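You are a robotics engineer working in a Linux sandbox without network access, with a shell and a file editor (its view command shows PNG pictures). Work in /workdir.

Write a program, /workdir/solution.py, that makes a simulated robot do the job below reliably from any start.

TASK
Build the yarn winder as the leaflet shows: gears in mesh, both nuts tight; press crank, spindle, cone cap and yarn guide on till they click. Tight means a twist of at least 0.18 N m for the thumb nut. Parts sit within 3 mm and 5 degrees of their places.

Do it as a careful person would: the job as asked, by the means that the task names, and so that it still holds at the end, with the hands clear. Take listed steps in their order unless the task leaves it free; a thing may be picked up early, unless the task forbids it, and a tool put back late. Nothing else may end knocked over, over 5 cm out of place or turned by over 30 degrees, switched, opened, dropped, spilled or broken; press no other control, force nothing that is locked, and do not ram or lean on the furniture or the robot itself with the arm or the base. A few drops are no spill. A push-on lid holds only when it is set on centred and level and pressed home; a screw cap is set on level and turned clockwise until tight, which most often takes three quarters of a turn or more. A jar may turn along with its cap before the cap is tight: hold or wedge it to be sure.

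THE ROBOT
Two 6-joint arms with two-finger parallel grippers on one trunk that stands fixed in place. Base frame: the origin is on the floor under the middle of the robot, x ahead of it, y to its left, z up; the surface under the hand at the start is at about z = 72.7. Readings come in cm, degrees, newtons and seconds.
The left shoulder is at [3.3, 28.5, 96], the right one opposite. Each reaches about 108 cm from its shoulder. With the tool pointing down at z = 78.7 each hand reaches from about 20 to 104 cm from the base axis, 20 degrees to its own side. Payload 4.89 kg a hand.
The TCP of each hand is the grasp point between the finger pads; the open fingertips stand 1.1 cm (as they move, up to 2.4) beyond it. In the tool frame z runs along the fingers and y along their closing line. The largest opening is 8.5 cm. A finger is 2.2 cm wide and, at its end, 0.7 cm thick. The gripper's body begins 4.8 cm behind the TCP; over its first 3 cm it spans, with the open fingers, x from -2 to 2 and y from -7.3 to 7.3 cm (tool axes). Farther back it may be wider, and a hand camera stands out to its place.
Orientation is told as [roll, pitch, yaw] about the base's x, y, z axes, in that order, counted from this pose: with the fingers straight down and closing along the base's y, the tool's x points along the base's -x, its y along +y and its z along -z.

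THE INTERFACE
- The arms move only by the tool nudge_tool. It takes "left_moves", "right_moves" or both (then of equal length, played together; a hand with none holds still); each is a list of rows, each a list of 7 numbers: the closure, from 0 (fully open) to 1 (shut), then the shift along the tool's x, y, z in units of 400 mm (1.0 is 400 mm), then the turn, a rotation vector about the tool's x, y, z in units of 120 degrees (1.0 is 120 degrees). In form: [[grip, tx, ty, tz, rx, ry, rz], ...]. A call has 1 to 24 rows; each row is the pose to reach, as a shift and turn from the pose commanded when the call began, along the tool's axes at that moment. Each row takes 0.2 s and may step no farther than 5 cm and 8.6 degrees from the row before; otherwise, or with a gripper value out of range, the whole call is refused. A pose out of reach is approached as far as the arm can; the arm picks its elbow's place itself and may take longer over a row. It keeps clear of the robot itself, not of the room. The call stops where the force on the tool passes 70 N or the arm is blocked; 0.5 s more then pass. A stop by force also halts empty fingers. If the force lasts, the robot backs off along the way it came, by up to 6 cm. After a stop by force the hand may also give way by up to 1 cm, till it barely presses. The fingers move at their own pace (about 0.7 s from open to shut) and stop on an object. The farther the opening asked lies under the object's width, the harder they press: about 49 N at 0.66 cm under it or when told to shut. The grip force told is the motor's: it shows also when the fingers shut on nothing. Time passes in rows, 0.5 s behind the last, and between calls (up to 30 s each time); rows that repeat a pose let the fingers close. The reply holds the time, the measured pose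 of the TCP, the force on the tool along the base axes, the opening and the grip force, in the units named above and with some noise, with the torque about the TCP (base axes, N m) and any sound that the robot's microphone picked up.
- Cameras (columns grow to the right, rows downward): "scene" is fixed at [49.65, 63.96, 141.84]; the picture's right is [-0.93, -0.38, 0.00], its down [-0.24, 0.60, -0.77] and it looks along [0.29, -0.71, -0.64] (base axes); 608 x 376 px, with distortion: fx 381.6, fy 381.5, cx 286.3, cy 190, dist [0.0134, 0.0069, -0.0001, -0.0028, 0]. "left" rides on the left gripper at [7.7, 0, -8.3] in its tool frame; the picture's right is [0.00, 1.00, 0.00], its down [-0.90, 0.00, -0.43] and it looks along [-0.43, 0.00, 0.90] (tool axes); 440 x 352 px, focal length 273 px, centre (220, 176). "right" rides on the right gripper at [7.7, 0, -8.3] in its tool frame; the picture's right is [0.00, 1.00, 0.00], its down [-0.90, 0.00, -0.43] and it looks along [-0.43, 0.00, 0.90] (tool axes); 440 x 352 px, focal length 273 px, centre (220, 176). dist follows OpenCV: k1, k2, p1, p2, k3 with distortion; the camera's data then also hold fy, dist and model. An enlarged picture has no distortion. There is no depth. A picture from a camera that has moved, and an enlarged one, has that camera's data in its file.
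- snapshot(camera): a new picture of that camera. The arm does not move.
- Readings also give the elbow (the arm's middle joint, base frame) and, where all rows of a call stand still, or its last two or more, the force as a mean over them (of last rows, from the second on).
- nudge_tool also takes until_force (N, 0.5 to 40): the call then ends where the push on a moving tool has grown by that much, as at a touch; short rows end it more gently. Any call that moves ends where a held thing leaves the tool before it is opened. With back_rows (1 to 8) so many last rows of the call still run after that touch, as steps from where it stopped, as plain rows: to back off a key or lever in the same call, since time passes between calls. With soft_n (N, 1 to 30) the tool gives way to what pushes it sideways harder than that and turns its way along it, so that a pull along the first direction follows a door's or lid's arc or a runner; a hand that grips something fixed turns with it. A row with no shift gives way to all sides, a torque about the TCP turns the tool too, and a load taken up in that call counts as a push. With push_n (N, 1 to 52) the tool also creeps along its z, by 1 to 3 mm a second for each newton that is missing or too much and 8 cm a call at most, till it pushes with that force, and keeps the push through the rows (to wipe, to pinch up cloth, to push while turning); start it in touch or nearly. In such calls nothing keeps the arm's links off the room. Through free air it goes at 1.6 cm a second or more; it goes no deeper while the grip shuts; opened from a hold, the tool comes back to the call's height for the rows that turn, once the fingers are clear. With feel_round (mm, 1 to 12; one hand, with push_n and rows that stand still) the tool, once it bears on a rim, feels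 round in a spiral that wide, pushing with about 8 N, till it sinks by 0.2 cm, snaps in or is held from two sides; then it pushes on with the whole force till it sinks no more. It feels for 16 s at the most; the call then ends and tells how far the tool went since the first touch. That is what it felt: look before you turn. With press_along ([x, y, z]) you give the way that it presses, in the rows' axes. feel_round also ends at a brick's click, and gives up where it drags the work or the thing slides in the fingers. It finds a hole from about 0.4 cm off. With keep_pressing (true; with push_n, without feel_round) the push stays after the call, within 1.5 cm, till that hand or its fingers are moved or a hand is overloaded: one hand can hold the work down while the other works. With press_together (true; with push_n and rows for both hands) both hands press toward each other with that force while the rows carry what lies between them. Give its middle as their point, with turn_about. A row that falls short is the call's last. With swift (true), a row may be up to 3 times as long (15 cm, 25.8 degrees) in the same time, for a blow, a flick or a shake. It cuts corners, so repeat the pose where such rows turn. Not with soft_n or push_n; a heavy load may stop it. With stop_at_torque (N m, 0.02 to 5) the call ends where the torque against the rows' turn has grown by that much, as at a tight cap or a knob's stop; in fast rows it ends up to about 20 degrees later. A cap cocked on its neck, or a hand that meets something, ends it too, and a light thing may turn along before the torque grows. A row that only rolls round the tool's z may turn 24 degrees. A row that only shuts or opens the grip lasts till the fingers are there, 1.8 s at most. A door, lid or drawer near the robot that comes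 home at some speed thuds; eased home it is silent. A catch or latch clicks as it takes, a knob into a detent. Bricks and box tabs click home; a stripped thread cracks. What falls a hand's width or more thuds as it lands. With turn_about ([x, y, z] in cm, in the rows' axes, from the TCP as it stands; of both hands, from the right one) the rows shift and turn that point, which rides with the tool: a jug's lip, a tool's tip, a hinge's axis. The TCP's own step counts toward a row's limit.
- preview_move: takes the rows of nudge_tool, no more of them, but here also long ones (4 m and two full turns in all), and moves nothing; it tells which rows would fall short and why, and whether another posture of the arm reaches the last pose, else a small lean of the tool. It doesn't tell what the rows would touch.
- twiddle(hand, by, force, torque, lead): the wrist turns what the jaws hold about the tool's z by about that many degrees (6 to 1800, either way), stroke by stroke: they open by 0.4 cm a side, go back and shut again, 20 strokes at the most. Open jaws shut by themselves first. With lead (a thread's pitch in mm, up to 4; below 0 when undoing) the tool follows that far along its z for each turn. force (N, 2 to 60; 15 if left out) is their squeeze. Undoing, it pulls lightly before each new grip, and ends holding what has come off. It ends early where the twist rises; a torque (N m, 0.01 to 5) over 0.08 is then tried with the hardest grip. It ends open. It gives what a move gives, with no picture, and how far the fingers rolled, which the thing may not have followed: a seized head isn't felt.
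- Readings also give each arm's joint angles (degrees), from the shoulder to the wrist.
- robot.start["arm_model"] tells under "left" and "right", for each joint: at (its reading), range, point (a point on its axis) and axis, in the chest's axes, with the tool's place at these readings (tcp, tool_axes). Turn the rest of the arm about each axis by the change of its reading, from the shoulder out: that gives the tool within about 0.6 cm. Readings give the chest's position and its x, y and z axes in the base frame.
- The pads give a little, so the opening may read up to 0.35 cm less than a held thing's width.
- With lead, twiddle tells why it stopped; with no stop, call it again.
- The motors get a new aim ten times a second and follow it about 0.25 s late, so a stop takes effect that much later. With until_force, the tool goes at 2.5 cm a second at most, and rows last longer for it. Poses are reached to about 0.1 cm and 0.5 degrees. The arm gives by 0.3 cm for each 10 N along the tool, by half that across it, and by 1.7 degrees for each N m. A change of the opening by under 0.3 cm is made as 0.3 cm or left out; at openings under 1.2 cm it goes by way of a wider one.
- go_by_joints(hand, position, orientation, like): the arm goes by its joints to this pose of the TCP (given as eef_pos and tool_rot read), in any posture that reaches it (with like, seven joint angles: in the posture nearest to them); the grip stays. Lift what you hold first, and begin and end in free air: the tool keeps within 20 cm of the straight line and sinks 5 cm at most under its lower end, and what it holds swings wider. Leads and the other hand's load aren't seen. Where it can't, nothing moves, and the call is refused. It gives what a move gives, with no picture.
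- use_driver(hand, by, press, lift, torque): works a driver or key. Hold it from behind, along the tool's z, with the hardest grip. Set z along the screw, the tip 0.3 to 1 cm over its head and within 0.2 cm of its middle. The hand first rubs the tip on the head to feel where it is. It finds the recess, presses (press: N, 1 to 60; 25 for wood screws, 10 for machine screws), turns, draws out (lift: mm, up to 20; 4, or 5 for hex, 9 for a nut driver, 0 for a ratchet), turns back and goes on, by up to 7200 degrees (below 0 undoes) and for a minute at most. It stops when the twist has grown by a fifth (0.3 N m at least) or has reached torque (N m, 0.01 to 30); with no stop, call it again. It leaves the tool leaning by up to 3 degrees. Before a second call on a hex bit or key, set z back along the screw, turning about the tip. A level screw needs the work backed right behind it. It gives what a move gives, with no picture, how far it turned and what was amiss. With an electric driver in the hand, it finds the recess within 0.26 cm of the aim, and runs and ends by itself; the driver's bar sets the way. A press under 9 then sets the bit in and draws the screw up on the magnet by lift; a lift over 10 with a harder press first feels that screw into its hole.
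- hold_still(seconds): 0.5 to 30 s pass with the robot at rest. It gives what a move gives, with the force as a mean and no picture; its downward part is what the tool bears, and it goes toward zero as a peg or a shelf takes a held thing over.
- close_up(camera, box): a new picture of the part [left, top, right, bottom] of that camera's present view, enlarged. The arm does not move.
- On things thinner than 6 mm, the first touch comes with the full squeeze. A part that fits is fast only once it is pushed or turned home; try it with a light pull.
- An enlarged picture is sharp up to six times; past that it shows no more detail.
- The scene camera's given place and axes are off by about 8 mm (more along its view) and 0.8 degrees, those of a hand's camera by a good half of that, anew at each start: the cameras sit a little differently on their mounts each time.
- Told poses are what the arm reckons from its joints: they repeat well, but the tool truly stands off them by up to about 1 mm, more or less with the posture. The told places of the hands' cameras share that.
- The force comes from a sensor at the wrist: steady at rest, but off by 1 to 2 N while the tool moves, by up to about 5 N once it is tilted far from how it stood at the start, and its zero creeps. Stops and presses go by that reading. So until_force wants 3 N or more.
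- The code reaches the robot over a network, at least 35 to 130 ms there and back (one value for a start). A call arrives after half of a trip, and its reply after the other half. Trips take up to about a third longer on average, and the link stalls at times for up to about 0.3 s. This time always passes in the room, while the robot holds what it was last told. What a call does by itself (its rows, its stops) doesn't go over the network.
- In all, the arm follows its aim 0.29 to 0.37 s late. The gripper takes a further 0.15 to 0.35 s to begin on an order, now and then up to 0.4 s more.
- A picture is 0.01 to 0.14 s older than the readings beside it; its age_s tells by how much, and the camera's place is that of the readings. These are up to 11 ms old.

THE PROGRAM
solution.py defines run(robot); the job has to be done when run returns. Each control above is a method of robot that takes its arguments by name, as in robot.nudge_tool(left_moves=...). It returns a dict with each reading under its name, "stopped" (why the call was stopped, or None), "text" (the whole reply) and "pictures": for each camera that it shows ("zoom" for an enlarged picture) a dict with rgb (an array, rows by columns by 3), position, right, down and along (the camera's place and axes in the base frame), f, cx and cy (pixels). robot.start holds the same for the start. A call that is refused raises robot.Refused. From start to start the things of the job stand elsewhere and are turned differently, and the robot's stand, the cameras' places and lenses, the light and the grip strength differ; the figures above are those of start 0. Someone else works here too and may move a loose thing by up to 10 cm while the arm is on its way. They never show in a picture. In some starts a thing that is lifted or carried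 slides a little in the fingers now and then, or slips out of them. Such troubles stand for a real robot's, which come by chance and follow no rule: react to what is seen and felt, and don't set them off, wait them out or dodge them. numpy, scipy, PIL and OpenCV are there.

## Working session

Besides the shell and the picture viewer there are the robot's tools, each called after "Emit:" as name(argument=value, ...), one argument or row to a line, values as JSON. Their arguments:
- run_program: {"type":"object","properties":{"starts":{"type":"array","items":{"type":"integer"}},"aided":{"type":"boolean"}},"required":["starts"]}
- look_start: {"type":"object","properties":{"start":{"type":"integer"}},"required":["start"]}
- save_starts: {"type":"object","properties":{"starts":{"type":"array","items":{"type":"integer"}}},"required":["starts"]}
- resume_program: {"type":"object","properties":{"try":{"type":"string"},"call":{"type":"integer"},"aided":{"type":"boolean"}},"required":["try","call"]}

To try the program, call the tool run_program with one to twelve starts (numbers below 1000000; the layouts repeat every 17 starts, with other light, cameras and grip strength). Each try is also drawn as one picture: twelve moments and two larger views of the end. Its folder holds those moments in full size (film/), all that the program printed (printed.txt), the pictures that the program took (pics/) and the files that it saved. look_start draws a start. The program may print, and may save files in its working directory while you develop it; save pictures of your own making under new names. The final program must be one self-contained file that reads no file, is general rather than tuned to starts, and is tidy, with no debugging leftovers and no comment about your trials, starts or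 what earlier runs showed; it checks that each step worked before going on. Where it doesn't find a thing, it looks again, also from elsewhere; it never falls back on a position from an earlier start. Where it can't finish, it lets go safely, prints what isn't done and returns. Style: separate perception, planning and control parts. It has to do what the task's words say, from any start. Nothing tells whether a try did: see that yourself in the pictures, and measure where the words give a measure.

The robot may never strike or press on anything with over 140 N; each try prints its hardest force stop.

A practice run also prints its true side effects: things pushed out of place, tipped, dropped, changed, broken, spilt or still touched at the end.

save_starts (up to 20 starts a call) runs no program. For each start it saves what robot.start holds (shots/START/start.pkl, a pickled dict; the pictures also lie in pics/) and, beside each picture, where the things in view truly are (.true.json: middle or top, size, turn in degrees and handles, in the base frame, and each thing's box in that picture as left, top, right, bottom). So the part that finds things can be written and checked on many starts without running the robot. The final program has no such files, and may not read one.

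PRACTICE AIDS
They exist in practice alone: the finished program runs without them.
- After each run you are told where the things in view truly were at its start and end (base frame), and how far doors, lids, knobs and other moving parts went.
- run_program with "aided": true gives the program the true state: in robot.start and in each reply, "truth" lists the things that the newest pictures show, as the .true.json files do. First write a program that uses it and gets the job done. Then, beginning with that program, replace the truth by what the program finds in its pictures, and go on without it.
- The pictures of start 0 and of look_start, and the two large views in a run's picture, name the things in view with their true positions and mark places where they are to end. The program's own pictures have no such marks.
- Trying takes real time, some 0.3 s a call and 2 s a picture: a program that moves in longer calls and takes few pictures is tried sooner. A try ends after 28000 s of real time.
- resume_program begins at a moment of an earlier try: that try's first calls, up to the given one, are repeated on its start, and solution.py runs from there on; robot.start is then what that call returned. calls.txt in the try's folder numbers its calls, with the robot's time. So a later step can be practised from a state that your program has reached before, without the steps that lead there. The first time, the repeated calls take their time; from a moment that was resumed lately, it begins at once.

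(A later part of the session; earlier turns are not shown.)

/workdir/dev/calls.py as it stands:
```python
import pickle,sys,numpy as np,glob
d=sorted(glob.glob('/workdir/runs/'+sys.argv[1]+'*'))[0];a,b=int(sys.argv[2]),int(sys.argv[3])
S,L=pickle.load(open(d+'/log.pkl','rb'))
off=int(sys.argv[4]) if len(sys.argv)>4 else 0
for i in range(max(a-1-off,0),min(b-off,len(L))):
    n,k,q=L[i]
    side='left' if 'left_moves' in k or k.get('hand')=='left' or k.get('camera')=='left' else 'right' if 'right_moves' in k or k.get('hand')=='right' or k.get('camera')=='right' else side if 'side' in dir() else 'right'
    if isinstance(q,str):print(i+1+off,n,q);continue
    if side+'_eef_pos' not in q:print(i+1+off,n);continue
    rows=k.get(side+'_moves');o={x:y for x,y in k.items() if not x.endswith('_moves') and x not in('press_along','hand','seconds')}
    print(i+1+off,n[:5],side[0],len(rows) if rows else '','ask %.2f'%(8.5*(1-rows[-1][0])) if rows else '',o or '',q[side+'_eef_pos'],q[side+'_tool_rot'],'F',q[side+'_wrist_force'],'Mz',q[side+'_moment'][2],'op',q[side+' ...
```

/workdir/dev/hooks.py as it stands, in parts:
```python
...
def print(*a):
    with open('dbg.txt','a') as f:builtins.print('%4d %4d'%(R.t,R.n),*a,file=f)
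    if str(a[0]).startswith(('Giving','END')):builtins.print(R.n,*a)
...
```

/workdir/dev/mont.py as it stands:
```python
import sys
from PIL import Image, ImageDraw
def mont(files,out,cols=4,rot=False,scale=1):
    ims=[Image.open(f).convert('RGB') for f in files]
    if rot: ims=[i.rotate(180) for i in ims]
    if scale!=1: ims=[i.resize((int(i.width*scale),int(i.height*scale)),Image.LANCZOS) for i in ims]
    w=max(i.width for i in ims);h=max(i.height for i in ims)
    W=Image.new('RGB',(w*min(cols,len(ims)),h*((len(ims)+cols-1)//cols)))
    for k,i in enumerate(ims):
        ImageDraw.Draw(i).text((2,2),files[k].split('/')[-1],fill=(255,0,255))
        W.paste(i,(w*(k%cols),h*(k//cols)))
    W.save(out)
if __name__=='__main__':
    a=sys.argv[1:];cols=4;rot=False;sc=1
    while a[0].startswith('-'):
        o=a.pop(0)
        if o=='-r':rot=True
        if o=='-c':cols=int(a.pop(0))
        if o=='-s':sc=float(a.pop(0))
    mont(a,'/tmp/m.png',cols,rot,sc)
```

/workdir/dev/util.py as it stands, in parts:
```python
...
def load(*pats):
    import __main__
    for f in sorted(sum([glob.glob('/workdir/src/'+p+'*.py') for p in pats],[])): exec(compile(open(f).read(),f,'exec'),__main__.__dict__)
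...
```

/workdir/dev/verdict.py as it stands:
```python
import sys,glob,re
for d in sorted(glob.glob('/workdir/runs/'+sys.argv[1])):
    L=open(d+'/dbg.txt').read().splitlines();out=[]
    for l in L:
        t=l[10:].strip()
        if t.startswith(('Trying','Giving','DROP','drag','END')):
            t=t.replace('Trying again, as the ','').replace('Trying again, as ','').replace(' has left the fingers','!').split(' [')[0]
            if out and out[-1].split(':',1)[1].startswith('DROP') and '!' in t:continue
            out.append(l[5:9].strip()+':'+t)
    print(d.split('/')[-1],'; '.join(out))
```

Emit:
run_program(
  starts=[46,60,62,63,66,67,68,69,70,71],
  aided=true,
)

```text
start 46: the program ran to its end; ended at 1252 s after 714 calls; force stops 0; side effects: none; picture: runs/027_start46/film.png
truly, at the start (base frame, cm): large gear middle [67.0, 1.9, 75.8], turned 70.0 degrees; idler gear middle [72.0, 40.4, 74.0], turned 33.0 degrees; small gear middle [94.4, 27.7, 75.8], turned -21.0 degrees; spacer sleeve middle [69.0, 32.2, 74.1], turned 112.0 degrees; spacer sleeve middle [69.0, 14.8, 74.1], turned 153.0 degrees; bridge plate middle [90.9, 3.0, 74.8], turned -95.0 degrees; yarn cone middle [87.5, -36.1, 76.6], turned -42.0 degrees; thumb nut middle [70.6, -12.7, 73.9], turned 70.0 degrees; thumb nut middle [87.8, -24.0, 73.9], turned -179.0 degrees; crank middle [95.6, 38.0, 74.5], turned -95.0 degrees; cone spindle middle [76.5, -16.7, 78.3], turned -95.0 degrees; cone cap middle [59.9, -28.3, 74.0], turned -38.0 degrees; yarn guide middle [87.4, -29.8, 80.3], turned -95.0 degrees; winder base middle [79.4, 4.1, 76.5], turned -95.0 degrees; green project board middle [78.0, 4.2, 73.5], turned -95.0 degrees; pate can middle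 [69.9, 51.7, 74.0], turned -95.0 degrees
truly, at the end (base frame, cm): large gear middle [79.9, 10.1, 78.1], turned 72.0 degrees; idler gear middle [79.4, 4.3, 76.3], turned -66.0 degrees; small gear middle [79.0, 0.5, 78.1], turned -35.0 degrees; bridge plate middle [79.6, 5.9, 77.7], turned -95.0 degrees; yarn cone middle [79.0, 0.5, 85.6], turned -15.0 degrees; thumb nut middle [80.5, 15.5, 78.8], turned 100.0 degrees; thumb nut middle [78.7, -3.7, 78.8], turned -175.0 degrees; crank middle [80.1, 12.0, 82.1], turned -94.0 degrees; cone spindle middle [79.0, 0.5, 85.1], turned -86.0 degrees; cone cap middle [79.0, 0.5, 89.9], turned -20.0 degrees; yarn guide middle [78.4, -7.7, 81.0], turned -94.0 degrees; pate can middle [69.9, 51.7, 74.0], turned -95.0 degrees; catnip tin middle [70.7, 60.6, 74.3], turned -95.0 degrees
714 END real 2093 pics 182

start 60: the program ran to its end; ended at 1240 s after 739 calls; force stops 0; side effects: none; picture: runs/027_start60/film.png
truly, at the start (base frame, cm): large gear middle [81.1, 16.7, 77.4], turned -27.0 degrees; idler gear middle [78.1, 30.2, 75.6], turned 156.0 degrees; small gear middle [68.5, 3.8, 77.4], turned 1.0 degrees; spacer sleeve middle [71.4, 9.3, 75.6], turned 56.0 degrees; spacer sleeve middle [86.2, 32.3, 75.6], turned 72.0 degrees; bridge plate middle [97.8, -5.2, 76.3], turned -94.0 degrees; yarn cone middle [71.1, -42.2, 78.1], turned -170.0 degrees; thumb nut middle [71.6, -21.4, 75.4], turned 64.0 degrees; thumb nut middle [75.7, -7.7, 75.4], turned -109.0 degrees; crank middle [99.3, 17.6, 76.1], turned -179.0 degrees; cone spindle middle [83.0, -22.8, 76.6], turned -8.0 degrees; cone cap middle [68.6, -34.1, 75.5], turned 35.0 degrees; yarn guide middle [94.9, -38.0, 81.9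], turned -94.0 degrees; pate can middle [76.1, 43.2, 75.5], turned -94.0 degrees; toy fish middle [86.3, 42.4, 75.1], turned -9.0 degrees; catnip tin middle [76.8, 52.1, 75.8], turned -94.0 degrees
truly, at the end (base frame, cm): large gear middle [86.8, 1.7, 79.7], turned -30.0 degrees; idler gear middle [86.3, -4.1, 77.9], turned 96.0 degrees; small gear middle [86.0, -7.8, 79.7], turned -5.0 degrees; bridge plate middle [86.5, -2.3, 79.2], turned -94.0 degrees; yarn cone middle [86.1, -7.8, 87.2], turned -138.0 degrees; thumb nut middle [85.7, -12.0, 80.3], turned 89.0 degrees; thumb nut middle [87.3, 7.2, 80.3], turned -127.0 degrees; crank middle [86.9, 3.7, 83.7], turned -93.0 degrees; cone spindle middle [86.0, -7.8, 86.7], turned 173.0 degrees; cone cap middle [86.0, -7.8, 91.5], turned 54.0 degrees; yarn guide middle [85.5, -16.0, 82.6], turned -95.0 degrees
739 END real 2095 pics 180

start 62: the program ran to its end; ended at 1383 s after 781 calls; force stops 0; side effects: none; picture: runs/027_start62/film.png
truly, at the start (base frame, cm): large gear middle [54.4, 36.5, 77.2], turned -179.0 degrees; idler gear middle [52.5, 4.4, 75.4], turned -167.0 degrees; small gear middle [74.4, 25.1, 77.2], turned 102.0 degrees; spacer sleeve middle [53.4, 20.4, 75.5], turned 136.0 degrees; spacer sleeve middle [59.6, 23.0, 75.5], turned -39.0 degrees; bridge plate middle [81.0, -0.6, 76.2], turned -88.0 degrees; yarn cone middle [79.3, -39.2, 78.0], turned -178.0 degrees; thumb nut middle [56.4, -8.2, 75.3], turned -63.0 degrees; thumb nut middle [52.1, -27.1, 75.3], turned 30.0 degrees; crank middle [82.1, 30.2, 75.9], turned 154.0 degrees; cone spindle middle [62.0, -18.8, 76.5], turned 158.0 degrees; cone cap middle [91.2, -37.1, 74.5], turned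 -75.0 degrees; yarn guide middle [81.5, -33.6, 81.7], turned -88.0 degrees; pate can middle [54.2, 45.2, 75.4], turned -88.0 degrees; toy fish middle [64.4, 45.5, 75.0], turned -3.0 degrees; catnip tin middle [54.0, 54.2, 75.7], turned -88.0 degrees
truly, at the end (base frame, cm): large gear middle [69.3, 5.1, 79.5], turned 159.0 degrees; idler gear middle [69.5, -0.7, 77.7], turned 140.0 degrees; small gear middle [69.5, -4.6, 79.5], turned 60.0 degrees; spacer sleeve middle [69.7, -8.7, 77.8], turned 66.0 degrees; spacer sleeve middle [69.1, 10.6, 77.8], turned -110.0 degrees; bridge plate middle [69.4, 1.0, 79.1], turned -88.0 degrees; yarn cone middle [69.6, -4.6, 87.0], turned -152.0 degrees; thumb nut middle [69.1, 10.6, 80.2], turned -54.0 degrees; crank middle [69.2, 7.0, 83.5], turned -88.0 degrees; cone spindle middle [69.5, -4.6, 86.5], turned 108.0 degrees; catnip tin middle [54.0, 54.2, 75.7], turned -88.0 degrees; pate can middle [54.2, 45.2, 75.4], turned -88.0 degrees; treat box middle [64.2, 54.5, 75.5], turned -85.0 degrees; toy fish middle [64.4, 45.5, 75.0], turned -3.0 degrees; small brown carton right bottom flap middle [56.5, 69.7, 74.3], turned to -0.0 degrees (shut 90.0, open 0.0); small brown carton back bottom flap middle [56.0, 72.7, 75.0], turned to 0.0 degrees (shut 90.0, open 0.0)
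truly, parts that move: small brown carton right bottom flap turns from 90 (shut) to 0 (open) degrees: -0 at the start, -0 to -0 on the way, -0 at the end; small brown carton back bottom flap turns from 90 (shut) to 0 (open) degrees: 0 at the start, 0 to 0 on the way, 0 at the end
781 END real 2372 pics 212

start 63: the program ran to its end; ended at 1365 s after 804 calls; force stops 0; side effects: none; picture: runs/027_start63/film.png
truly, at the start (base frame, cm): large gear middle [55.6, -12.1, 76.8], turned 70.0 degrees; idler gear middle [60.6, 26.4, 75.0], turned 33.0 degrees; small gear middle [83.0, 13.7, 76.8], turned -21.0 degrees; spacer sleeve middle [57.6, 18.2, 75.1], turned 112.0 degrees; spacer sleeve middle [57.6, 0.8, 75.1], turned 153.0 degrees; bridge plate middle [79.6, -11.0, 75.8], turned -95.0 degrees; yarn cone middle [76.1, -50.1, 77.6], turned -42.0 degrees; thumb nut middle [59.2, -26.7, 74.9], turned 70.0 degrees; thumb nut middle [76.4, -38.0, 74.9], turned -179.0 degrees; crank middle [84.3, 24.0, 75.5], turned -95.0 degrees; cone spindle middle [65.2, -30.7, 79.3], turned -95.0 degrees; yarn guide middle [76.1, -43.8, 81.4], turned -95.0 degrees; winder base middle [68.1, -9.9, 77.5], turned -95.0 degrees; green project board middle [66.6, -9.8, 74.5], turned -95.0 degrees; red shorts middle [79.7, -69.2, 76.6], its own corners (two of the hem, then the upper outer ends) [[75.2, -67.7, 73.4], [74.9, -80.7, 73.4], [85.3, -81.6, 73.8], [89.2, -67.1, 73.5]], the middle of its top edge [81.0, -76.9, 73.4], 18% lying open; pate can middle [58.6, 37.7, 75.0], turned -95.0 degrees
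truly, at the end (base frame, cm): large gear middle [68.7, -3.8, 79.1], turned 76.0 degrees; idler gear middle [68.2, -9.6, 77.3], turned -69.0 degrees; small gear middle [67.8, -13.4, 79.1], turned -63.0 degrees; spacer sleeve middle [67.3, -17.5, 77.4], turned 46.0 degrees; spacer sleeve middle [69.2, 1.7, 77.4], turned -137.0 degrees; bridge plate middle [68.3, -8.0, 78.7], turned -95.0 degrees; yarn cone middle [67.8, -13.3, 86.6], turned -13.0 degrees; thumb nut middle [69.2, 1.7, 79.8], turned 103.0 degrees; thumb nut middle [67.4, -17.5, 79.8], turned -166.0 degrees; crank middle [68.8, -1.9, 83.1], turned -94.0 degrees; cone spindle middle [67.8, -13.4, 86.1], turned -86.0 degrees; cone cap middle [67.8, -13.4, 90.9], turned -1.0 degrees; yarn guide middle [67.1, -21.5, 82.1], turned -95.0 degrees; catnip tin middle [59.4, 46.6, 75.3], turned -95.0 degrees; pate can middle [58.6, 37.7, 75.0], turned -95.0 degrees; small brown carton right bottom flap middle [63.8, 61.8, 73.9], turned to -0.0 degrees (shut 90.0, open 0.0)
truly, parts that move: small brown carton right bottom flap turns from 90 (shut) to 0 (open) degrees: -0 at the start, -0 to -0 on the way, -0 at the end; small brown carton back bottom flap turns from 90 (shut) to 0 (open) degrees: 0 at the start, 0 to 0 on the way, 0 at the end
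804 END real 2360 pics 195

start 66: the program ran to its end; ended at 1324 s after 778 calls; force stops 0; side effects: none; picture: runs/027_start66/film.png
truly, at the start (base frame, cm): large gear middle [53.7, 32.2, 76.8], turned -5.0 degrees; idler gear middle [72.8, 48.1, 75.0], turned -148.0 degrees; small gear middle [56.5, 23.3, 76.8], turned -171.0 degrees; spacer sleeve middle [79.8, 48.0, 75.1], turned 96.0 degrees; spacer sleeve middle [59.3, 13.6, 75.1], turned -2.0 degrees; bridge plate middle [87.3, 15.4, 75.8], turned -76.0 degrees; yarn cone middle [86.8, -17.0, 77.6], turned -156.0 degrees; thumb nut middle [69.7, -8.6, 74.9], turned -76.0 degrees; thumb nut middle [61.0, 8.8, 74.9], turned -179.0 degrees; crank middle [73.8, 35.1, 75.5], turned 112.0 degrees; cone spindle middle [77.4, -7.5, 76.0], turned 49.0 degrees; cone cap middle [70.0, -25.7, 75.0], turned -126.0 degrees; yarn guide middle [95.0, -16.7, 81.3], turned -76.0 degrees; toy fish middle [61.2, 56.8, 74.6], turned 9.0 degrees; pate can middle [51.3, 54.3, 75.0], turned -76.0 degrees; address label middle [73.9, 64.7, 81.0], turned -76.0 degrees
truly, at the end (base frame, cm): large gear middle [74.6, 18.4, 79.1], turned -24.0 degrees; idler gear middle [76.1, 12.8, 77.3], turned 134.0 degrees; small gear middle [77.0, 9.1, 79.1], turned 163.0 degrees; spacer sleeve middle [78.0, 5.1, 77.4], turned 6.0 degrees; spacer sleeve middle [73.3, 23.7, 77.4], turned -95.0 degrees; bridge plate middle [75.6, 14.4, 78.7], turned -76.0 degrees; yarn cone middle [76.9, 9.1, 86.6], turned -143.0 degrees; thumb nut middle [78.0, 5.0, 79.8], turned -98.0 degrees; thumb nut middle [73.3, 23.8, 79.8], turned -176.0 degrees; crank middle [74.2, 20.3, 83.1], turned -77.0 degrees; cone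 spindle middle [77.0, 9.1, 86.1], turned 132.0 degrees; yarn guide middle [79.0, 1.2, 82.0], turned -75.0 degrees; pate can middle [51.3, 54.3, 75.0], turned -76.0 degrees; catnip tin middle [49.1, 63.0, 75.3], turned -76.0 degrees; toy fish middle [61.2, 56.8, 74.6], turned 9.0 degrees; treat box middle [59.0, 65.5, 75.1], turned -73.0 degrees
778 END real 2279 pics 220

start 67: the program ran to its end; ended at 1301 s after 726 calls; force stops 0; side effects: none; picture: runs/027_start67/film.png
truly, at the start (base frame, cm): large gear middle [70.0, 11.2, 75.9], turned 168.0 degrees; idler gear middle [69.7, 24.3, 74.1], turned -18.0 degrees; small gear middle [69.1, -7.0, 75.9], turned 135.0 degrees; spacer sleeve middle [92.0, 11.8, 74.1], turned -94.0 degrees; spacer sleeve middle [66.2, 0.8, 74.1], turned 78.0 degrees; bridge plate middle [94.2, -8.3, 74.8], turned -89.0 degrees; yarn cone middle [85.0, -38.6, 76.6], turned 9.0 degrees; thumb nut middle [71.1, -15.8, 73.9], turned 48.0 degrees; thumb nut middle [90.2, -30.3, 73.9], turned -39.0 degrees; crank middle [101.3, 19.0, 74.1], turned 22.0 degrees; cone spindle middle [73.3, -23.9, 75.1], turned 13.0 degrees; cone cap middle [82.6, -53.2, 73.1], turned -94.0 degrees; yarn guide middle [94.1, -41.3, 80.4], turned -89.0 degrees; pate can middle [68.3, 37.9, 74.0], turned -89.0 degrees; winder base middle [82.7, -8.5, 76.5], turned -89.0 degrees; green project board middle [81.2, -8.5, 73.6], turned -89.0 degrees
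truly, at the end (base frame, cm): large gear middle [82.6, -2.5, 78.2], turned 155.0 degrees; idler gear middle [82.7, -8.3, 76.4], turned 20.0 degrees; small gear middle [82.8, -12.1, 78.2], turned 121.0 degrees; spacer sleeve middle [82.6, 3.1, 76.4], turned -164.0 degrees; bridge plate middle [82.7, -6.7, 77.7], turned -89.0 degrees; yarn cone middle [82.9, -12.0, 85.6], turned 30.0 degrees; thumb nut middle [82.6, 3.0, 78.8], turned 49.0 degrees; thumb nut middle [82.8, -16.2, 78.8], turned -11.0 degrees; crank middle [82.6, -0.5, 82.1], turned -89.0 degrees; cone spindle middle [82.8, -12.1, 85.1], turned -119.0 degrees; cone cap middle [82.8, -12.1, 89.9], turned -73.0 degrees; yarn guide middle [82.9, -20.2, 81.1], turned -89.0 degrees; catnip tin middle [68.2, 46.9, 74.3], turned -89.0 degrees; pate can middle [68.3, 37.9, 74.0], turned -89.0 degrees; small brown carton back bottom flap middle [70.6, 65.4, 73.6], turned to 0.0 degrees (shut 90.0, open 0.0)
truly, parts that move: small brown carton back bottom flap turns from 90 (shut) to 0 (open) degrees: 0 at the start, 0 to 0 on the way, 0 at the end
726 END real 2196 pics 162

start 68: the program ran to its end; ended at 1154 s after 702 calls; force stops 0; side effects: none; picture: runs/027_start68/film.png
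truly, at the start (base frame, cm): large gear middle [80.9, 21.3, 75.8], turned -136.0 degrees; idler gear middle [68.3, 31.9, 74.0], turned 164.0 degrees; small gear middle [60.8, 16.4, 75.8], turned 48.0 degrees; spacer sleeve middle [90.9, 25.4, 74.1], turned -48.0 degrees; spacer sleeve middle [91.1, 21.4, 74.1], turned 34.0 degrees; bridge plate middle [87.5, -7.7, 74.8], turned -94.0 degrees; yarn cone middle [86.1, -45.8, 76.6], turned -21.0 degrees; thumb nut middle [64.3, -13.8, 73.9], turned -32.0 degrees; thumb nut middle [61.4, -3.5, 73.9], turned 51.0 degrees; crank middle [69.4, 17.1, 74.5], turned -103.0 degrees; cone spindle middle [70.2, -29.9, 75.1], turned -137.0 degrees; cone cap middle [75.9, -42.0, 74.0], turned 144.0 degrees; yarn guide middle [84.6, -40.6, 80.4], turned -94.0 degrees; winder base middle [76.0, -6.8, 76.5], turned -94.0 degrees; green project board middle [74.5, -6.7, 73.5], turned -94.0 degrees; pate can middle [65.5, 40.5, 74.0], turned -94.0 degrees
truly, at the end (base frame, cm): large gear middle [76.4, -0.8, 78.1], turned -158.0 degrees; idler gear middle [76.0, -6.7, 76.3], turned 76.0 degrees; spacer sleeve middle [75.4, -14.6, 76.4], turned -138.0 degrees; spacer sleeve middle [76.8, 4.6, 76.4], turned 4.0 degrees; bridge plate middle [76.1, -5.0, 77.7], turned -94.0 degrees; yarn cone middle [75.7, -10.4, 85.6], turned 11.0 degrees; thumb nut middle [75.4, -14.6, 78.8], turned -4.0 degrees; thumb nut middle [76.8, 4.6, 78.8], turned 59.0 degrees; crank middle [76.5, 1.1, 82.1], turned -93.0 degrees; cone spindle middle [75.7, -10.4, 85.1], turned 114.0 degrees; cone cap middle [75.7, -10.4, 89.9], turned 173.0 degrees; yarn guide middle [75.2, -18.6, 81.1], turned -91.0 degrees; catnip tin middle [66.2, 49.5, 74.3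], turned -94.0 degrees; pate can middle [65.5, 40.5, 74.0], turned -94.0 degrees; small brown carton right bottom flap middle [70.3, 64.8, 72.9], turned to -0.0 degrees (shut 90.0, open 0.0); small brown carton back bottom flap middle [70.1, 67.8, 73.6], turned to 0.0 degrees (shut 90.0, open 0.0)
truly, parts that move: small brown carton back bottom flap turns from 90 (shut) to 0 (open) degrees: 0 at the start, 0 to 0 on the way, 0 at the end; small brown carton right bottom flap turns from 90 (shut) to 0 (open) degrees: -0 at the start, -0 to -0 on the way, -0 at the end
702 END real 1903 pics 181

start 69: the program ran to its end; ended at 1455 s after 864 calls; force stops 0; side effects: none; picture: runs/027_start69/film.png
truly, at the start (base frame, cm): large gear middle [68.3, 41.0, 76.5], turned 7.0 degrees; idler gear middle [62.0, 9.4, 74.7], turned 50.0 degrees; small gear middle [60.2, 22.0, 76.5], turned -134.0 degrees; spacer sleeve middle [92.5, 44.8, 73.9], turned 99.0 degrees; spacer sleeve middle [66.0, 51.9, 74.1], turned 167.0 degrees; bridge plate middle [89.0, 12.3, 75.5], turned -84.0 degrees; yarn cone middle [82.5, -24.6, 77.3], turned 105.0 degrees; thumb nut middle [69.2, -12.1, 74.6], turned -11.0 degrees; thumb nut middle [59.8, -1.8, 74.6], turned -89.0 degrees; crank middle [79.8, 42.8, 75.2], turned -102.0 degrees; cone spindle middle [77.0, -7.8, 76.7], turned 111.0 degrees; cone cap middle [66.4, -20.4, 74.7], turned 84.0 degrees; yarn guide middle [92.0, -20.5, 81.1], turned -84.0 degrees; toy fish middle [69.1, 57.0, 74.3], turned 1.0 degrees; pate can middle [59.0, 55.9, 74.7], turned -84.0 degrees; address label middle [82.9, 63.0, 80.7], turned -84.0 degrees
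truly, at the end (base frame, cm): large gear middle [77.0, 17.1, 78.8], turned -20.0 degrees; idler gear middle [77.6, 11.3, 77.0], turned -13.0 degrees; small gear middle [78.0, 7.6, 78.8], turned -146.0 degrees; bridge plate middle [77.5, 13.0, 78.4], turned -84.0 degrees; yarn cone middle [78.0, 7.6, 86.3], turned 125.0 degrees; thumb nut middle [78.4, 3.4, 79.5], turned 35.0 degrees; thumb nut middle [76.4, 22.6, 79.5], turned -100.0 degrees; crank middle [76.7, 19.1, 82.8], turned -83.0 degrees; cone spindle middle [78.0, 7.6, 85.8], turned -114.0 degrees; cone cap middle [78.0, 7.6, 90.6], turned 111.0 degrees; yarn guide middle [78.9, -0.6, 81.8], turned -85.0 degrees; pate can middle [59.0, 55.9, 74.7], turned -84.0 degrees; catnip tin middle [58.0, 64.9, 75.0], turned -84.0 degrees; toy fish middle [69.1, 57.0, 74.3], turned 1.0 degrees; treat box middle [68.3, 66.0, 74.8], turned -81.0 degrees; small brown carton right bottom flap middle [59.4, 80.6, 73.6], turned to -0.0 degrees (shut 90.0, open 0.0)
truly, parts that move: small brown carton right bottom flap turns from 90 (shut) to 0 (open) degrees: -0 at the start, -0 to -0 on the way, -0 at the end
864 END real 2253 pics 235

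start 70: the program ran to its end; ended at 1323 s after 769 calls; force stops 0; side effects: none; picture: runs/027_start70/film.png
truly, at the start (base frame, cm): large gear middle [67.5, -26.8, 77.3], turned 85.0 degrees; idler gear middle [85.3, -1.5, 75.5], turned 79.0 degrees; small gear middle [92.8, -11.3, 77.3], turned -148.0 degrees; spacer sleeve middle [64.9, -15.7, 75.5], turned 31.0 degrees; spacer sleeve middle [70.5, -2.8, 75.5], turned 177.0 degrees; bridge plate middle [92.6, -32.8, 76.2], turned -104.0 degrees; yarn cone middle [91.5, -69.9, 77.1], turned -47.0 degrees; thumb nut middle [69.0, -38.0, 75.3], turned -124.0 degrees; thumb nut middle [81.7, -55.6, 75.3], turned 89.0 degrees; crank middle [95.2, -3.9, 75.9], turned -25.0 degrees; cone spindle middle [74.1, -53.1, 76.5], turned -91.0 degrees; cone cap middle [58.6, -60.9, 75.4], turned 57.0 degrees; yarn guide middle [84.1, -64.7, 81.8], turned -104.0 degrees
truly, at the end (base frame, cm): large gear middle [82.8, -24.2, 79.6], turned 89.0 degrees; idler gear middle [81.4, -29.8, 77.8], turned 125.0 degrees; small gear middle [80.5, -33.5, 79.6], turned -163.0 degrees; spacer sleeve middle [79.5, -37.5, 77.8], turned -133.0 degrees; bridge plate middle [81.9, -28.2, 79.1], turned -104.0 degrees; yarn cone middle [80.5, -33.5, 87.0], turned -25.0 degrees; thumb nut middle [84.2, -18.8, 80.2], turned -94.0 degrees; thumb nut middle [79.5, -37.6, 80.2], turned 64.0 degrees; crank middle [83.3, -22.3, 83.5], turned -104.0 degrees; cone spindle middle [80.5, -33.5, 86.5], turned -171.0 degrees; cone cap middle [80.5, -33.5, 91.3], turned 82.0 degrees; yarn guide middle [78.6, -41.5, 82.5], turned -105.0 degrees
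769 END real 2116 pics 180

start 71: the program ran to its end; ended at 1702 s after 871 calls; force stops 1, the hardest at 501 N; side effects: yw guide on the floor; picture: runs/027_start71/film.png
truly, at the start (base frame, cm): large gear middle [57.5, 42.5, 76.5], turned 179.0 degrees; idler gear middle [76.8, 63.1, 74.7], turned -163.0 degrees; small gear middle [88.9, 45.5, 76.5], turned -132.0 degrees; spacer sleeve middle [67.2, 52.8, 74.8], turned 47.0 degrees; spacer sleeve middle [78.0, 48.1, 74.8], turned -29.0 degrees; bridge plate middle [90.1, 25.3, 75.5], turned -80.0 degrees; yarn cone middle [70.3, -12.0, 77.3], turned 130.0 degrees; thumb nut middle [69.5, 14.3, 74.6], turned 31.0 degrees; thumb nut middle [61.1, 12.4, 74.6], turned -108.0 degrees; crank middle [69.1, 61.2, 74.8], turned -63.0 degrees; cone spindle middle [78.2, 0.8, 75.7], turned 118.0 degrees; cone cap middle [82.6, -20.7, 73.8], turned 53.0 degrees; yarn guide middle [95.7, -7.2, 81.0], turned -80.0 degrees; pate can middle [56.7, 66.4, 74.7], turned -80.0 degrees; toy fish middle [66.7, 68.3, 74.3], turned 5.0 degrees; catnip tin middle [55.1, 75.3, 75.0], turned -80.0 degrees
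truly, at the end (base frame, cm): large gear middle [77.7, 29.1, 78.8], turned 165.0 degrees; idler gear middle [78.8, 23.4, 77.0], turned -150.0 degrees; small gear middle [79.4, 19.7, 78.8], turned -138.0 degrees; bridge plate middle [78.5, 25.0, 78.4], turned -79.0 degrees; yarn cone middle [79.5, 19.7, 86.3], turned 160.0 degrees; thumb nut middle [76.7, 34.5, 79.5], turned 31.0 degrees; thumb nut middle [80.2, 15.6, 79.5], turned -147.0 degrees; crank middle [77.3, 31.0, 82.8], turned -78.0 degrees; cone spindle middle [79.4, 19.7, 85.8], turned -97.0 degrees; cone cap middle [79.4, 19.7, 90.6], turned -174.0 degrees; pate can middle [56.7, 66.4, 74.7], turned -80.0 degrees; catnip tin middle [55.1, 75.3, 75.0], turned -80.0 degrees; toy fish middle [66.7, 68.3, 74.3], turned 5.0 degrees; treat box middle [65.2, 77.1, 74.8], turned -77.0 degrees
870 Giving up, as the yarn guide is nowhere in sight.
871 END real 2685 pics 301
```

```bash
cd /workdir; python dev/verdict.py '027*' | cut -c1-300; awk '/STEP yarn guide/{f=1} f' runs/027_start71/dbg.txt | grep -v " base \[" | cut -c1-190 | head -50; echo; tail -12 runs/027_start62/dbg.txt | cut -c1-170
```

```text
027_start46 247:thumb nut!.; 610:DROP yarn guide; 642:yarn guide is not where it was seen.; 714:END real 2093 pics 182
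027_start60 272:thumb nut!.; 359:thumb nut!.; 739:END real 2095 pics 180
027_start62 658:DROP yarn guide; 686:no grasp brings the yarn guide to its place.; 781:END real 2372 pics 212
027_start63 202:fingers have not got the part.; 220:spacer sleeve is not where it was seen.; 657:DROP yarn guide; 702:no grasp brings the yarn guide to its place.; 804:END real 2360 pics 195
027_start66 217:fingers have not got the part.; 234:small gear is not where it was seen.; 281:spacer sleeve!.; 778:END real 2279 pics 220
027_start67 106:fingers have not got the part.; 726:END real 2196 pics 162
027_start68 324:fingers have not got the part.; 341:thumb nut is not where it was seen.; 634:DROP yarn guide; 702:END real 1903 pics 181
027_start69 354:fingers have not got the part.; 371:thumb nut is not where it was seen.; 749:DROP yarn guide; 779:no grasp brings the yarn guide to its place.; 864:END real 2253 pics 235
027_start70 169:fingers have not got the part.; 186:spacer sleeve is not where it was seen.; 625:DROP yarn guide; 769:END real 2116 pics 180
027_start71 643:DROP yarn guide; 870:Giving up, as the yarn guide is nowhere in sight.; 871:END real 2685 pics 301
1125  632 STEP yarn guide
1125  632   plan yarn guide right lean 29 w 1.8+1.2 seat
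1140  640   examine yarn guide 0.62 at [33.12 10.96  0.46] tilt 0.0 | err [-0.13 -0.06 -0.05] truetilt 0 dyaw 1.2
1150  643   grip 1.79 31.8 [-0.01  0.08 -0.02]
1150  643   DROP yarn guide [32.97 10.94  2.92]
1152  644       ~ nudge_tool the force on the tool passed its limit at 501 N (the readings are from after the stop) thud ['1, the hardest at 501 N']
1152  644 Trying again, as the yarn guide has left the fingers.
1153  645       ~ nudge_tool None thud, thud ['1, the hardest at 501 N']
1175  657   seat yarn guide 0.05 at [11.83 -0.01  1.21] tilt 0.6 | err [-108.51   22.24   80.82] truetilt 90 dyaw 15.5
1180  660   holder yarn guide 0.30 at [32.91 10.97  0.44] tilt 0.0 | err [-93.85   3.59  80.04] truetilt 90 dyaw 15.6
1185  667  surveyed [34. 14.] 1 4 pics 164
1197  673  surveyed [29.  6.] 1 3 pics 168
1229  684   examine yarn guide 0.31 at [ 7.38 -0.31  0.52] tilt 29.8 | err [-112.63   25.25   79.24] truetilt 90 dyaw 104.4
1229  684  surveyed [ 29. -12.] 1 3 pics 173
1243  691  surveyed [-29.   6.] 1 3 pics 177
1254  697  surveyed [-29. -12.] 1 3 pics 181
1291  711   examine yarn guide 0.42 at [-13.06  -0.54   6.1 ] tilt 95.5 | err [-113.43   40.05   78.4 ] truetilt 90 dyaw 95.0
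1291  711  surveyed [ -0. -14.] 1 8 pics 191
1327  725   examine yarn guide 0.42 at [-23.69  30.02  -1.91] tilt 35.6 | err [-88.43  60.19  76.45] truetilt 90 dyaw -77.8
1327  725  surveyed [-0.  8.] 1 8 pics 201
1363  739   examine yarn guide 0.24 at [-11.    16.56   1.53] tilt 39.3 | err [-99.58  45.01  79.62] truetilt 90 dyaw 98.8
1363  739  surveyed [-42.  -2.] 1 8 pics 211
1402  754   examine yarn guide 0.31 at [41.02 10.13 -1.13] tilt 94.9 | err [-99.83  -5.06  71.24] truetilt 90 dyaw 9.9
1402  754  surveyed [42. -2.] 1 8 pics 221
1435  769   examine yarn guide 0.34 at [-3.1   0.04  3.91] tilt 39.2 | err [-114.26   39.87   82.02] truetilt 90 dyaw -70.8
1443  772   examine yarn guide 0.35 at [-8.37  0.43 -1.46] tilt 17.1 | err [-113.5    41.33   77.86] truetilt 90 dyaw 106.7
1443  772  surveyed [-18.  -3.] 1 8 pics 232
1478  786   examine yarn guide 0.24 at [15.03 -3.4  -0.23] tilt 78.7 | err [-113.8    24.56   74.01] truetilt 90 dyaw 117.1
1486  789   examine yarn guide 0.27 at [ 8.68 -1.8   3.5 ] tilt 16.4 | err [-112.72   25.14   82.83] truetilt 90 dyaw -79.6
1486  789  surveyed [18. -3.] 1 8 pics 243
1521  803   examine yarn guide 0.45 at [-23.76  24.16   7.09] tilt 146.3 | err [-87.62  61.    74.48] truetilt 90 dyaw 152.3
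1528  806   examine yarn guide 0.41 at [-23.02  28.95  -0.14] tilt 35.7 | err [-90.13  60.73  78.21] truetilt 90 dyaw 91.8
1528  806  surveyed [-36.  16.] 1 8 pics 254
1544  818  surveyed [36. 16.] 1 8 pics 263
1603  833   examine yarn guide 0.29 at [-60.15 -24.     5.7 ] tilt 126.1 | err [-142.69   83.95   74.72] truetilt 90 dyaw 105.5
1603  833  surveyed [-29. -12.] 1 8 pics 273
1613  844  surveyed [-29.   6.] 1 8 pics 282
1643  856  surveyed [29.  6.] 1 8 pics 291
1691  870   examine yarn guide 0.30 at [ 7.63 -0.23  0.16] tilt 26.8 | err [-112.38   25.54   79.05] truetilt 90 dyaw -85.5
1691  870  surveyed [ 29. -12.] 1 8 pics 301
1691  870 Giving up, as the yarn guide is nowhere in sight.
1691  870 The yarn guide is not on.
1702  871 END real 2685 pics 301

1331  751   spin 0.1 at [11.8  0.   1.2] tilt 0.0 | err [-0.02  0.   -0.1 ] truetilt 0 dyaw -0.3
1336  755   aim [ 0.05 -0.02 -0.  ] 0.76 1368
1343  757       ~ nudge_tool the force on the tool changed by as much as was asked snap []
1343  757   press True 
1347  759 The yarn guide is on.
1352  763   aim [0.   0.03 0.  ] 0.69 1241
1352  764   spin -3.7 at [-5.99 -0.    6.8 ] tilt 0.0 | err [ 0.07 -0.09  0.05] truetilt 0 dyaw -0.1
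1359  768   aim [-0.02 -0.07  0.01] 0.70 1121
1367  772   wiggle 3.720593246914318
1377  779   aim [ 0.02  0.06 -0.  ] 0.61 1257
1377  780   spin -0.0 at [-5.99  0.    6.8 ] tilt 0.0 | err [0.05 0.   0.06] truetilt 0 dyaw -0.4
1383  781 END real 2372 pics 212
```

View /workdir/runs/027_start71/film.png

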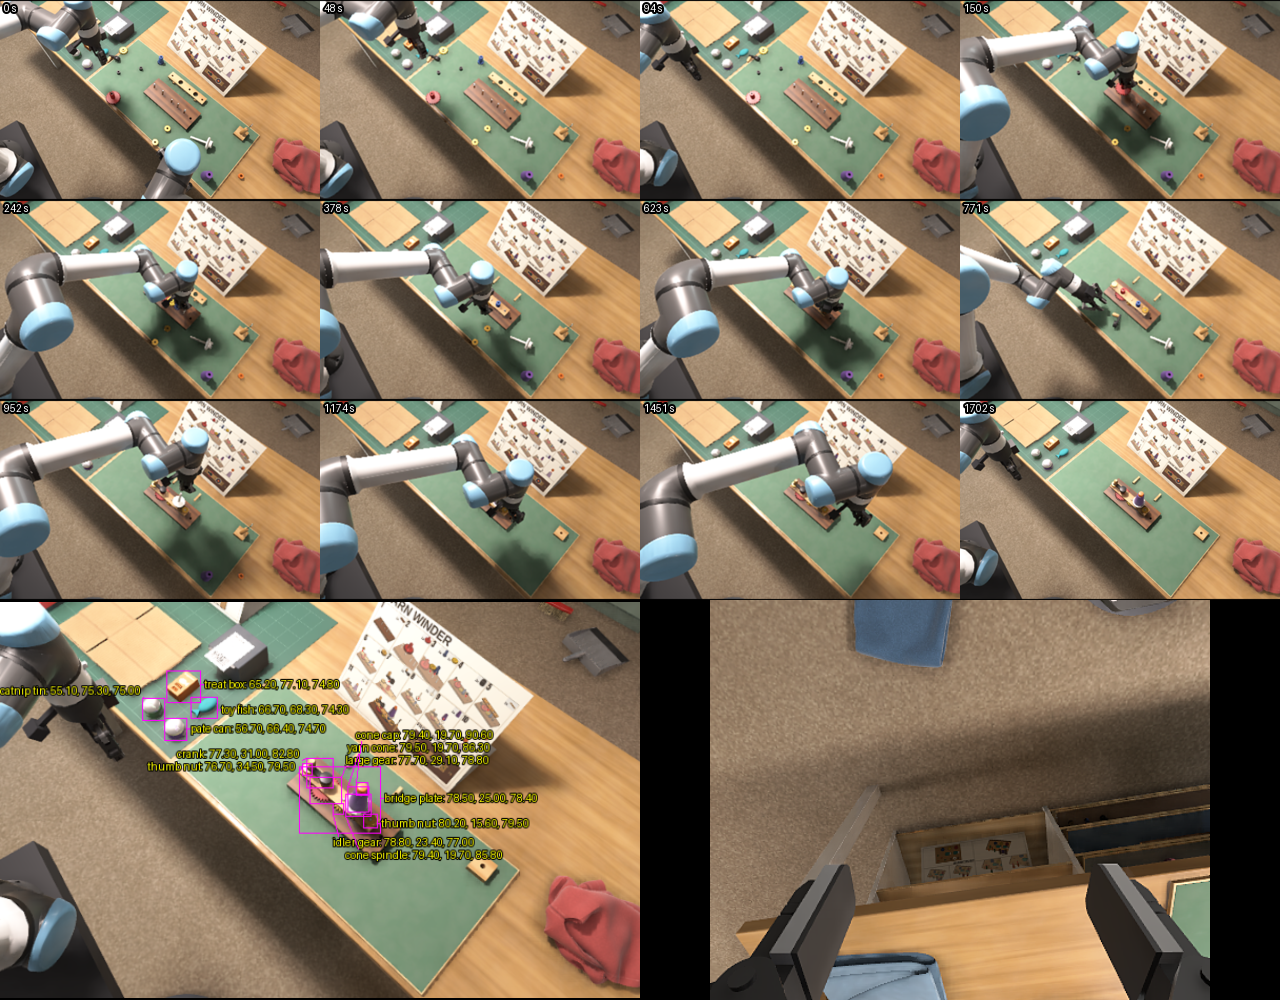

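```bash
cd /workdir && python dev/calls.py 027_start71 638 648 | cut -c1-200; python - <<'E'
import pickle,numpy as np
np.set_printoptions(suppress=True,precision=3,linewidth=150)
_,log=pickle.load(open('runs/027_start71/log.pkl','rb'))
n,k,q=log[643]
print(np.array(k['right_moves'])*[1,40,40,40,120,120,120]);print({a:b for a,b in q.items() if not a.startswith(('left','truth','pic','chest'))})
print(log[642][2]['time_s'])
E
python dev/mont.py -c 3 runs/027_start71/o_0640* runs/027_start71/o_0660*
```

```text
638 nudge r 4 ask 3.00  [91.97, -10.25, 88.69] [-0.1, -29.9, 40.6] F [0.8, 0.4, 0.7] Mz -0.01 op 3.04 0.0   
639 hold_ r    [91.95, -10.23, 88.7] [-0.1, -29.9, 40.6] F [0.8, 0.6, 0.6] Mz -0.03 op 3.04 0.1   
640 close_up
641 nudge r 19 ask 3.00 {'until_force': 6} [95.0, -7.68, 81.73] [0.1, -30.3, 40.6] F [1.0, -0.2, 0.7] Mz 0.04 op 3.04 0.0   
642 nudge r 1 ask 3.00  [95.0, -7.69, 81.74] [0.1, -30.3, 40.6] F [1.1, -0.2, 0.6] Mz 0.04 op 3.04 0.0   
643 nudge r 1 ask 1.14  [94.99, -7.68, 81.73] [0.0, -29.8, 40.6] F [0.8, -0.2, 0.7] Mz 0.01 op 1.79 31.8   
644 nudge r 7 ask 2.30  [98.37, -7.36, 92.93] [-8.7, -39.0, 45.6] F [1.7, 0.6, 1.7] Mz 0.03 op 2.31 0.0 ): the force on the tool passed its limit at 501 N (the readin thud 
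645 nudge r 1 ask 3.00  [98.53, -7.55, 92.77] [-8.5, -39.6, 45.4] F [0.8, 0.3, 0.5] Mz -0.02 op 3.12 0.0  thud, thud 
646 nudge r 24 ask 3.00  [42.07, -52.07, 102.96] [0.1, -0.1, 0.0] F [0.6, 0.2, -0.6] Mz 0.0 op 3.12 0.0   
647 nudge l 1 ask 8.50  [41.98, 51.94, 102.95] [0.0, 0.0, 0.2] F [0.5, -0.1, -1.7] Mz 0.02 op 8.53 0.1   
648 nudge l 15 ask 8.50  [79.61, 23.27, 95.69] [0.0, -0.1, -0.1] F [0.6, -0.2, -1.2] Mz 0.03 op 8.53 0.1   
[[ 0.866 -0.248  0.    -0.434 -0.    -0.     0.   ]
 [ 0.866 -0.497  0.    -0.868 -0.    -0.     0.   ]
 [ 0.866 -0.745  0.    -1.302 -0.    -0.     0.   ]
 [ 0.866 -0.994  0.    -1.736 -0.    -0.     0.   ]
 [ 0.729 -1.242  0.    -2.169 -0.    -0.     0.   ]
 [ 0.729 -1.242  0.    -2.169 -0.    -0.     0.   ]
 [ 0.729 -1.242  0.    -2.169 -0.    -0.     0.   ]]
{'stopped': 'stopped in row 7 (right hand): the force on the tool passed its limit at 501 N (the readings are from after the stop); the commanded pose is now the measured one', 'time_s': 1152.9, 'right_eef_pos': [98.37, -7.36, 92.93], 'right_tool_rot': [-8.7, -39.0, 45.6], 'right_wrist_force': [1.7, 0.6, 1.7], 'right_mean force': [4.09, 1.91, 5.59], 'right_moment': [-0.13, 0.31, 0.03], 'right_opening': 2.31, 'right_grasp_force': 0.0, 'right_joint angles': [9.2, 60.6, 0.0, 46.4, 144.5, 75.6, -28.5], 'right_elbow': [42.4, -35.42, 116.9], "right joints allow a turn about the tool's z of": [200.0, -140.0], 'heard': 'thud', 'stops so far': '1, the hardest at 501 N', 'stopped in row 7 (right hand)': 'the force on the tool passed its limit at 501 N (the readings are from after the stop); the commanded pose is now the measured one'}
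1150.7
```

View /tmp/m.png

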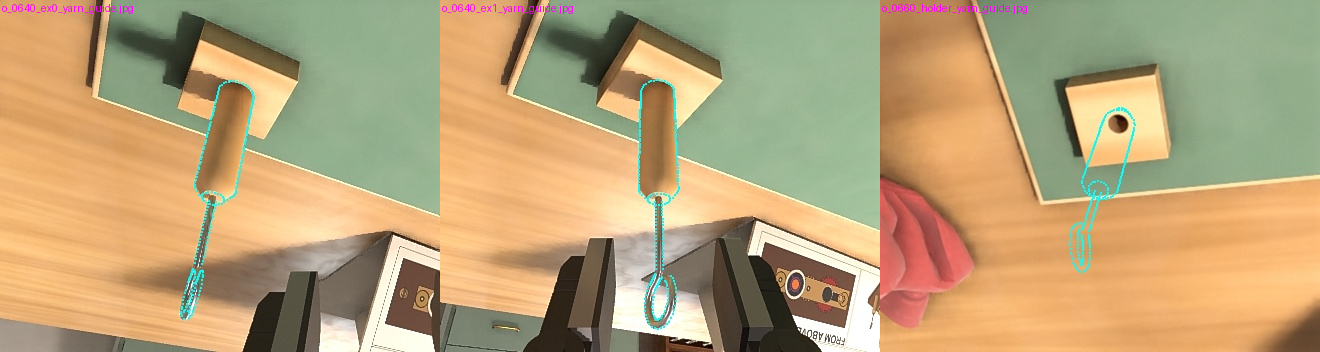

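```bash
cd /workdir && cat src/00_head.py && sed -n 1,40p src/20_vision.py && cat src/*.py > solution.py && python -c "import solution" && (python -m pyflakes solution.py 2>/dev/null; awk 'length>100' solution.py | wc -l; grep -nE "truth|open\(|pickle|imwrite|start [0-9]|trial|earlier run" solution.py; grep -n "print(" solution.py; wc -l solution.py; md5sum solution.py)
```

```text
"""Builds the yarn winder with two arms.

Lengths are in cm and angles in degrees. A pose is a 4 x 4 matrix. The "winder
frame" lies on the board under the middle of the winder's base: x runs from the
crank's end to the yarn guide's end, y away from the robot and z up.
"""
import copy
import itertools
from collections import namedtuple
from contextlib import suppress
from functools import cached_property, lru_cache

import cv2
import numpy as np
from scipy.spatial import ConvexHull
from scipy.spatial.transform import Rotation

# ---------------------------------------------------------------------------
# Geometry
# ---------------------------------------------------------------------------

X, Y, Z = np.eye(3)


class Trouble(Exception):
    """A step did not work out; it may be tried again."""


class Lost(Exception):
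    """A part can't be found anywhere."""


def unit(v):
    v = np.asarray(v, float)
    return v / np.maximum(np.linalg.norm(v, axis=-1, keepdims=True), 1e-9)


def length(v):
    return float(np.linalg.norm(v))


def cross(a, b):
    return np.array([a[1] * b[2] - a[2] * b[1], a[2] * b[0] - a[0] * b[2],
                     a[0] * b[1] - a[1] * b[0]])


def angle_between(a, b):
    return float(np.degrees(np.arctan2(length(cross(a, b)), np.dot(a, b))))


def wrap(angle, period=360.0):
    return (angle + period / 2) % period - period / 2


def bearing(v):
    return float(np.degrees(np.arctan2(v[1], v[0])))


def heading(angle):
    return np.array([np.cos(np.radians(angle)), np.sin(np.radians(angle)), 0.0])


def turn(axis, angle):
    """The rotation by `angle` about `axis`."""
    x, y, z = np.asarray(axis, float) / max(length(axis), 1e-12)
    k = np.array([[0, -z, y], [z, 0, -x], [-y, x, 0]])
    a = np.radians(angle)
    return np.eye(3) + np.sin(a) * k + (1 - np.cos(a)) * k @ k


def swing(a, b):
    """The shortest rotation that takes direction a to direction b."""
    axis = cross(a, b)
    if length(axis) < 1e-9:
        axis = cross(a, X if abs(a[0]) < 0.9 else Y)
    return turn(axis, angle_between(a, b))


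def pose(place=(0, 0, 0), axes=None):
    result = np.eye(4)
    result[:3, 3] = place
    if axes is not None:
        result[:3, :3] = axes
    return result


def inverse(frame):
    axes = frame[:3, :3].T
    return pose(-axes @ frame[:3, 3], axes)


def carry(frame, points):
    """Points given in `frame`, told in the frame's parent."""
    return np.asarray(points, float) @ frame[:3, :3].T + frame[:3, 3]


def shifted(frame, shift):
    return pose(shift) @ frame


def spun(frame, angle):
    """A pose turned about its own z."""
    return frame @ pose(axes=turn(Z, angle))


def turned_about(frame, point, rotation):
    return pose(point + rotation @ (frame[:3, 3] - point), rotation @ frame[:3, :3])


def spin_between(start, end):
    """By how much a pose has to turn about its own z to come nearest to another."""
    between = inverse(start) @ end
    return bearing([between[0, 0] + between[1, 1], between[1, 0] - between[0, 1]])


def nearest_likeness(frame, like, period):
    """Of the poses that look the same, a `period` apart, the one nearest to another pose."""
    spin = spin_between(frame, like)
    return spun(frame, spin - wrap(spin, period) if period else spin)


def small_motion(step):
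    """The pose for a shift (first three) and a rotation vector in radians."""
    return pose(step[:3], Rotation.from_rotvec(step[3:]).as_matrix())


def motion_of(frame):
    return np.r_[frame[:3, 3], Rotation.from_matrix(frame[:3, :3]).as_rotvec()]


def is_near(frame, goal, distance, angle):
    miss = motion_of(inverse(frame) @ goal)
    return length(miss[:3]) < distance and length(miss[3:]) < np.radians(angle)


# ---------------------------------------------------------------------------
# The arms' build
# ---------------------------------------------------------------------------

SHOULDER = {"left": np.array([6.0, 42.0, 96.0]), "right": np.array([6.0, -42.0, 96.0])}
WRIST_SIDESTEP = {"left": -13.4, "right": 13.4}
ARM_LENGTH = 81.7
WRIST_LINK = 10.0
TOOL_LENGTH = 24.2
ROLL_LIMIT = 168.0
FULL_OPENING = 8.5
CAMERA_MOUNT = pose([7.66, 0, -8.3], turn(Y, -25.48) @ turn(Z, 90))
FOCAL, PICTURE_SIZE = 273.4, np.array([440, 352])


def wrist_link(side, place, along):
    """For TCP places and tool directions: the direction of the link that leads to the
    wrist's centre, the joint at which it begins, and the end of the forearm."""
    centre = place - TOOL_LENGTH * along
    ahead, aside, _ = np.moveaxis(centre - SHOULDER[side], -1, 0)
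    sidestep = WRIST_SIDESTEP[side]
    facing = np.arctan2(aside, ahead) - np.arcsin(np.clip(sidestep / np.hypot(ahead, aside), -1, 1))
    across = np.stack([-np.sin(facing), np.cos(facing), 0 * facing], axis=-1)
    link = unit(np.cross(along, across))
    joint = centre - WRIST_LINK * link
    return link, joint, joint - sidestep * across


def posture(side, tool):
    """The reach that is left at tool poses, and the angle of the last joint."""
    x, along = tool[..., :3, 0], tool[..., :3, 2]
    link, _, forearm = wrist_link(side, tool[..., :3, 3], along)
    stretch = np.linalg.norm(forearm - SHOULDER[side], axis=-1)
    roll = np.arctan2((np.cross(x, link) * along).sum(axis=-1), -(link * x).sum(axis=-1))
    return np.minimum(ARM_LENGTH - stretch, stretch - 22), np.degrees(roll)


def tool_poses(side, places, alongs, rolls):
    link, _, _ = wrist_link(side, places, alongs)
    rolls = np.radians(rolls)[:, None]
    x = np.cross(link, alongs) * np.sin(rolls) - link * np.cos(rolls)
    tools = np.tile(np.eye(4), (len(x), 1, 1))
    tools[:, :3] = np.stack(np.broadcast_arrays(x, np.cross(alongs, x), alongs, places), axis=-1)
    return tools


def reachable(side, tool, spare=0.6):
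    reach, roll = posture(side, tool)
    return (reach > spare) & (np.abs(roll) < ROLL_LIMIT)


def downward(yaw, lean=0.0):
    """Tool axes: fingers down, camera looking toward `yaw`; a positive lean tips
    the fingers that way too, which lowers the camera."""
    return turn(Z, yaw) @ turn(Y, -lean) @ np.diag([-1.0, 1.0, -1.0])


# ---------------------------------------------------------------------------
# Perception: pictures and edge fitting
# ---------------------------------------------------------------------------

class View:
    """A picture with its camera, and the things known to stand in its way."""

    def __init__(self, picture, camera=None, screens=(), balance=1.0):
        self.rgb = np.asarray(picture["rgb"])
        axes = np.column_stack([picture["right"], picture["down"], picture["along"]])
        self.camera = pose(picture["position"], axes) if camera is None else camera
        self.balance = balance
        self.focal = picture["f"]
        self.centre = np.array([picture["cx"], picture["cy"]], float) - 0.5
        self.size = np.array(self.rgb.shape[1::-1])
        self.screens = list(screens)
        self.soft = cv2.GaussianBlur(self.rgb.astype(np.float32), (0, 0), 1.0)

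    @property
    def eye(self):
        return self.camera[:3, 3]

    def project(self, points):
        local = (np.asarray(points) - self.eye) @ self.camera[:3, :3]
        return self.focal * local[..., :2] / np.maximum(local[..., 2:], 0.5) + self.centre

    def rays(self, pixels):
        flat = (np.asarray(pixels, float) - self.centre) / self.focal
        return unit(np.concatenate([flat, np.ones_like(flat[..., :1])], -1)) @ self.camera[:3, :3].T

    def on_level(self, pixels, height):
        rays = self.rays(pixels)
        return self.eye + rays * (height - self.eye[2]) / np.minimum(rays[..., 2:], -0.05)

    def scale_at(self, point):
        """Pixels to a cm."""
        return self.focal / max((point - self.eye) @ self.camera[:3, 2], 1.0)

    def frames(self, pixels, margin=2):
        return np.all((pixels >= margin) & (pixels < self.size - 1 - margin), axis=-1)
0
1989:            print(f"The {step.part.name} is on.")
2008:                print(f"Trying again, as {trouble}.")
2337:        print(f"Giving up, as {trouble}.")
2339:            print(f"The {step.part.name} is not on.")
2340 solution.py
1992aee88ad0c33c6c549118dc235ef5  solution.py
```

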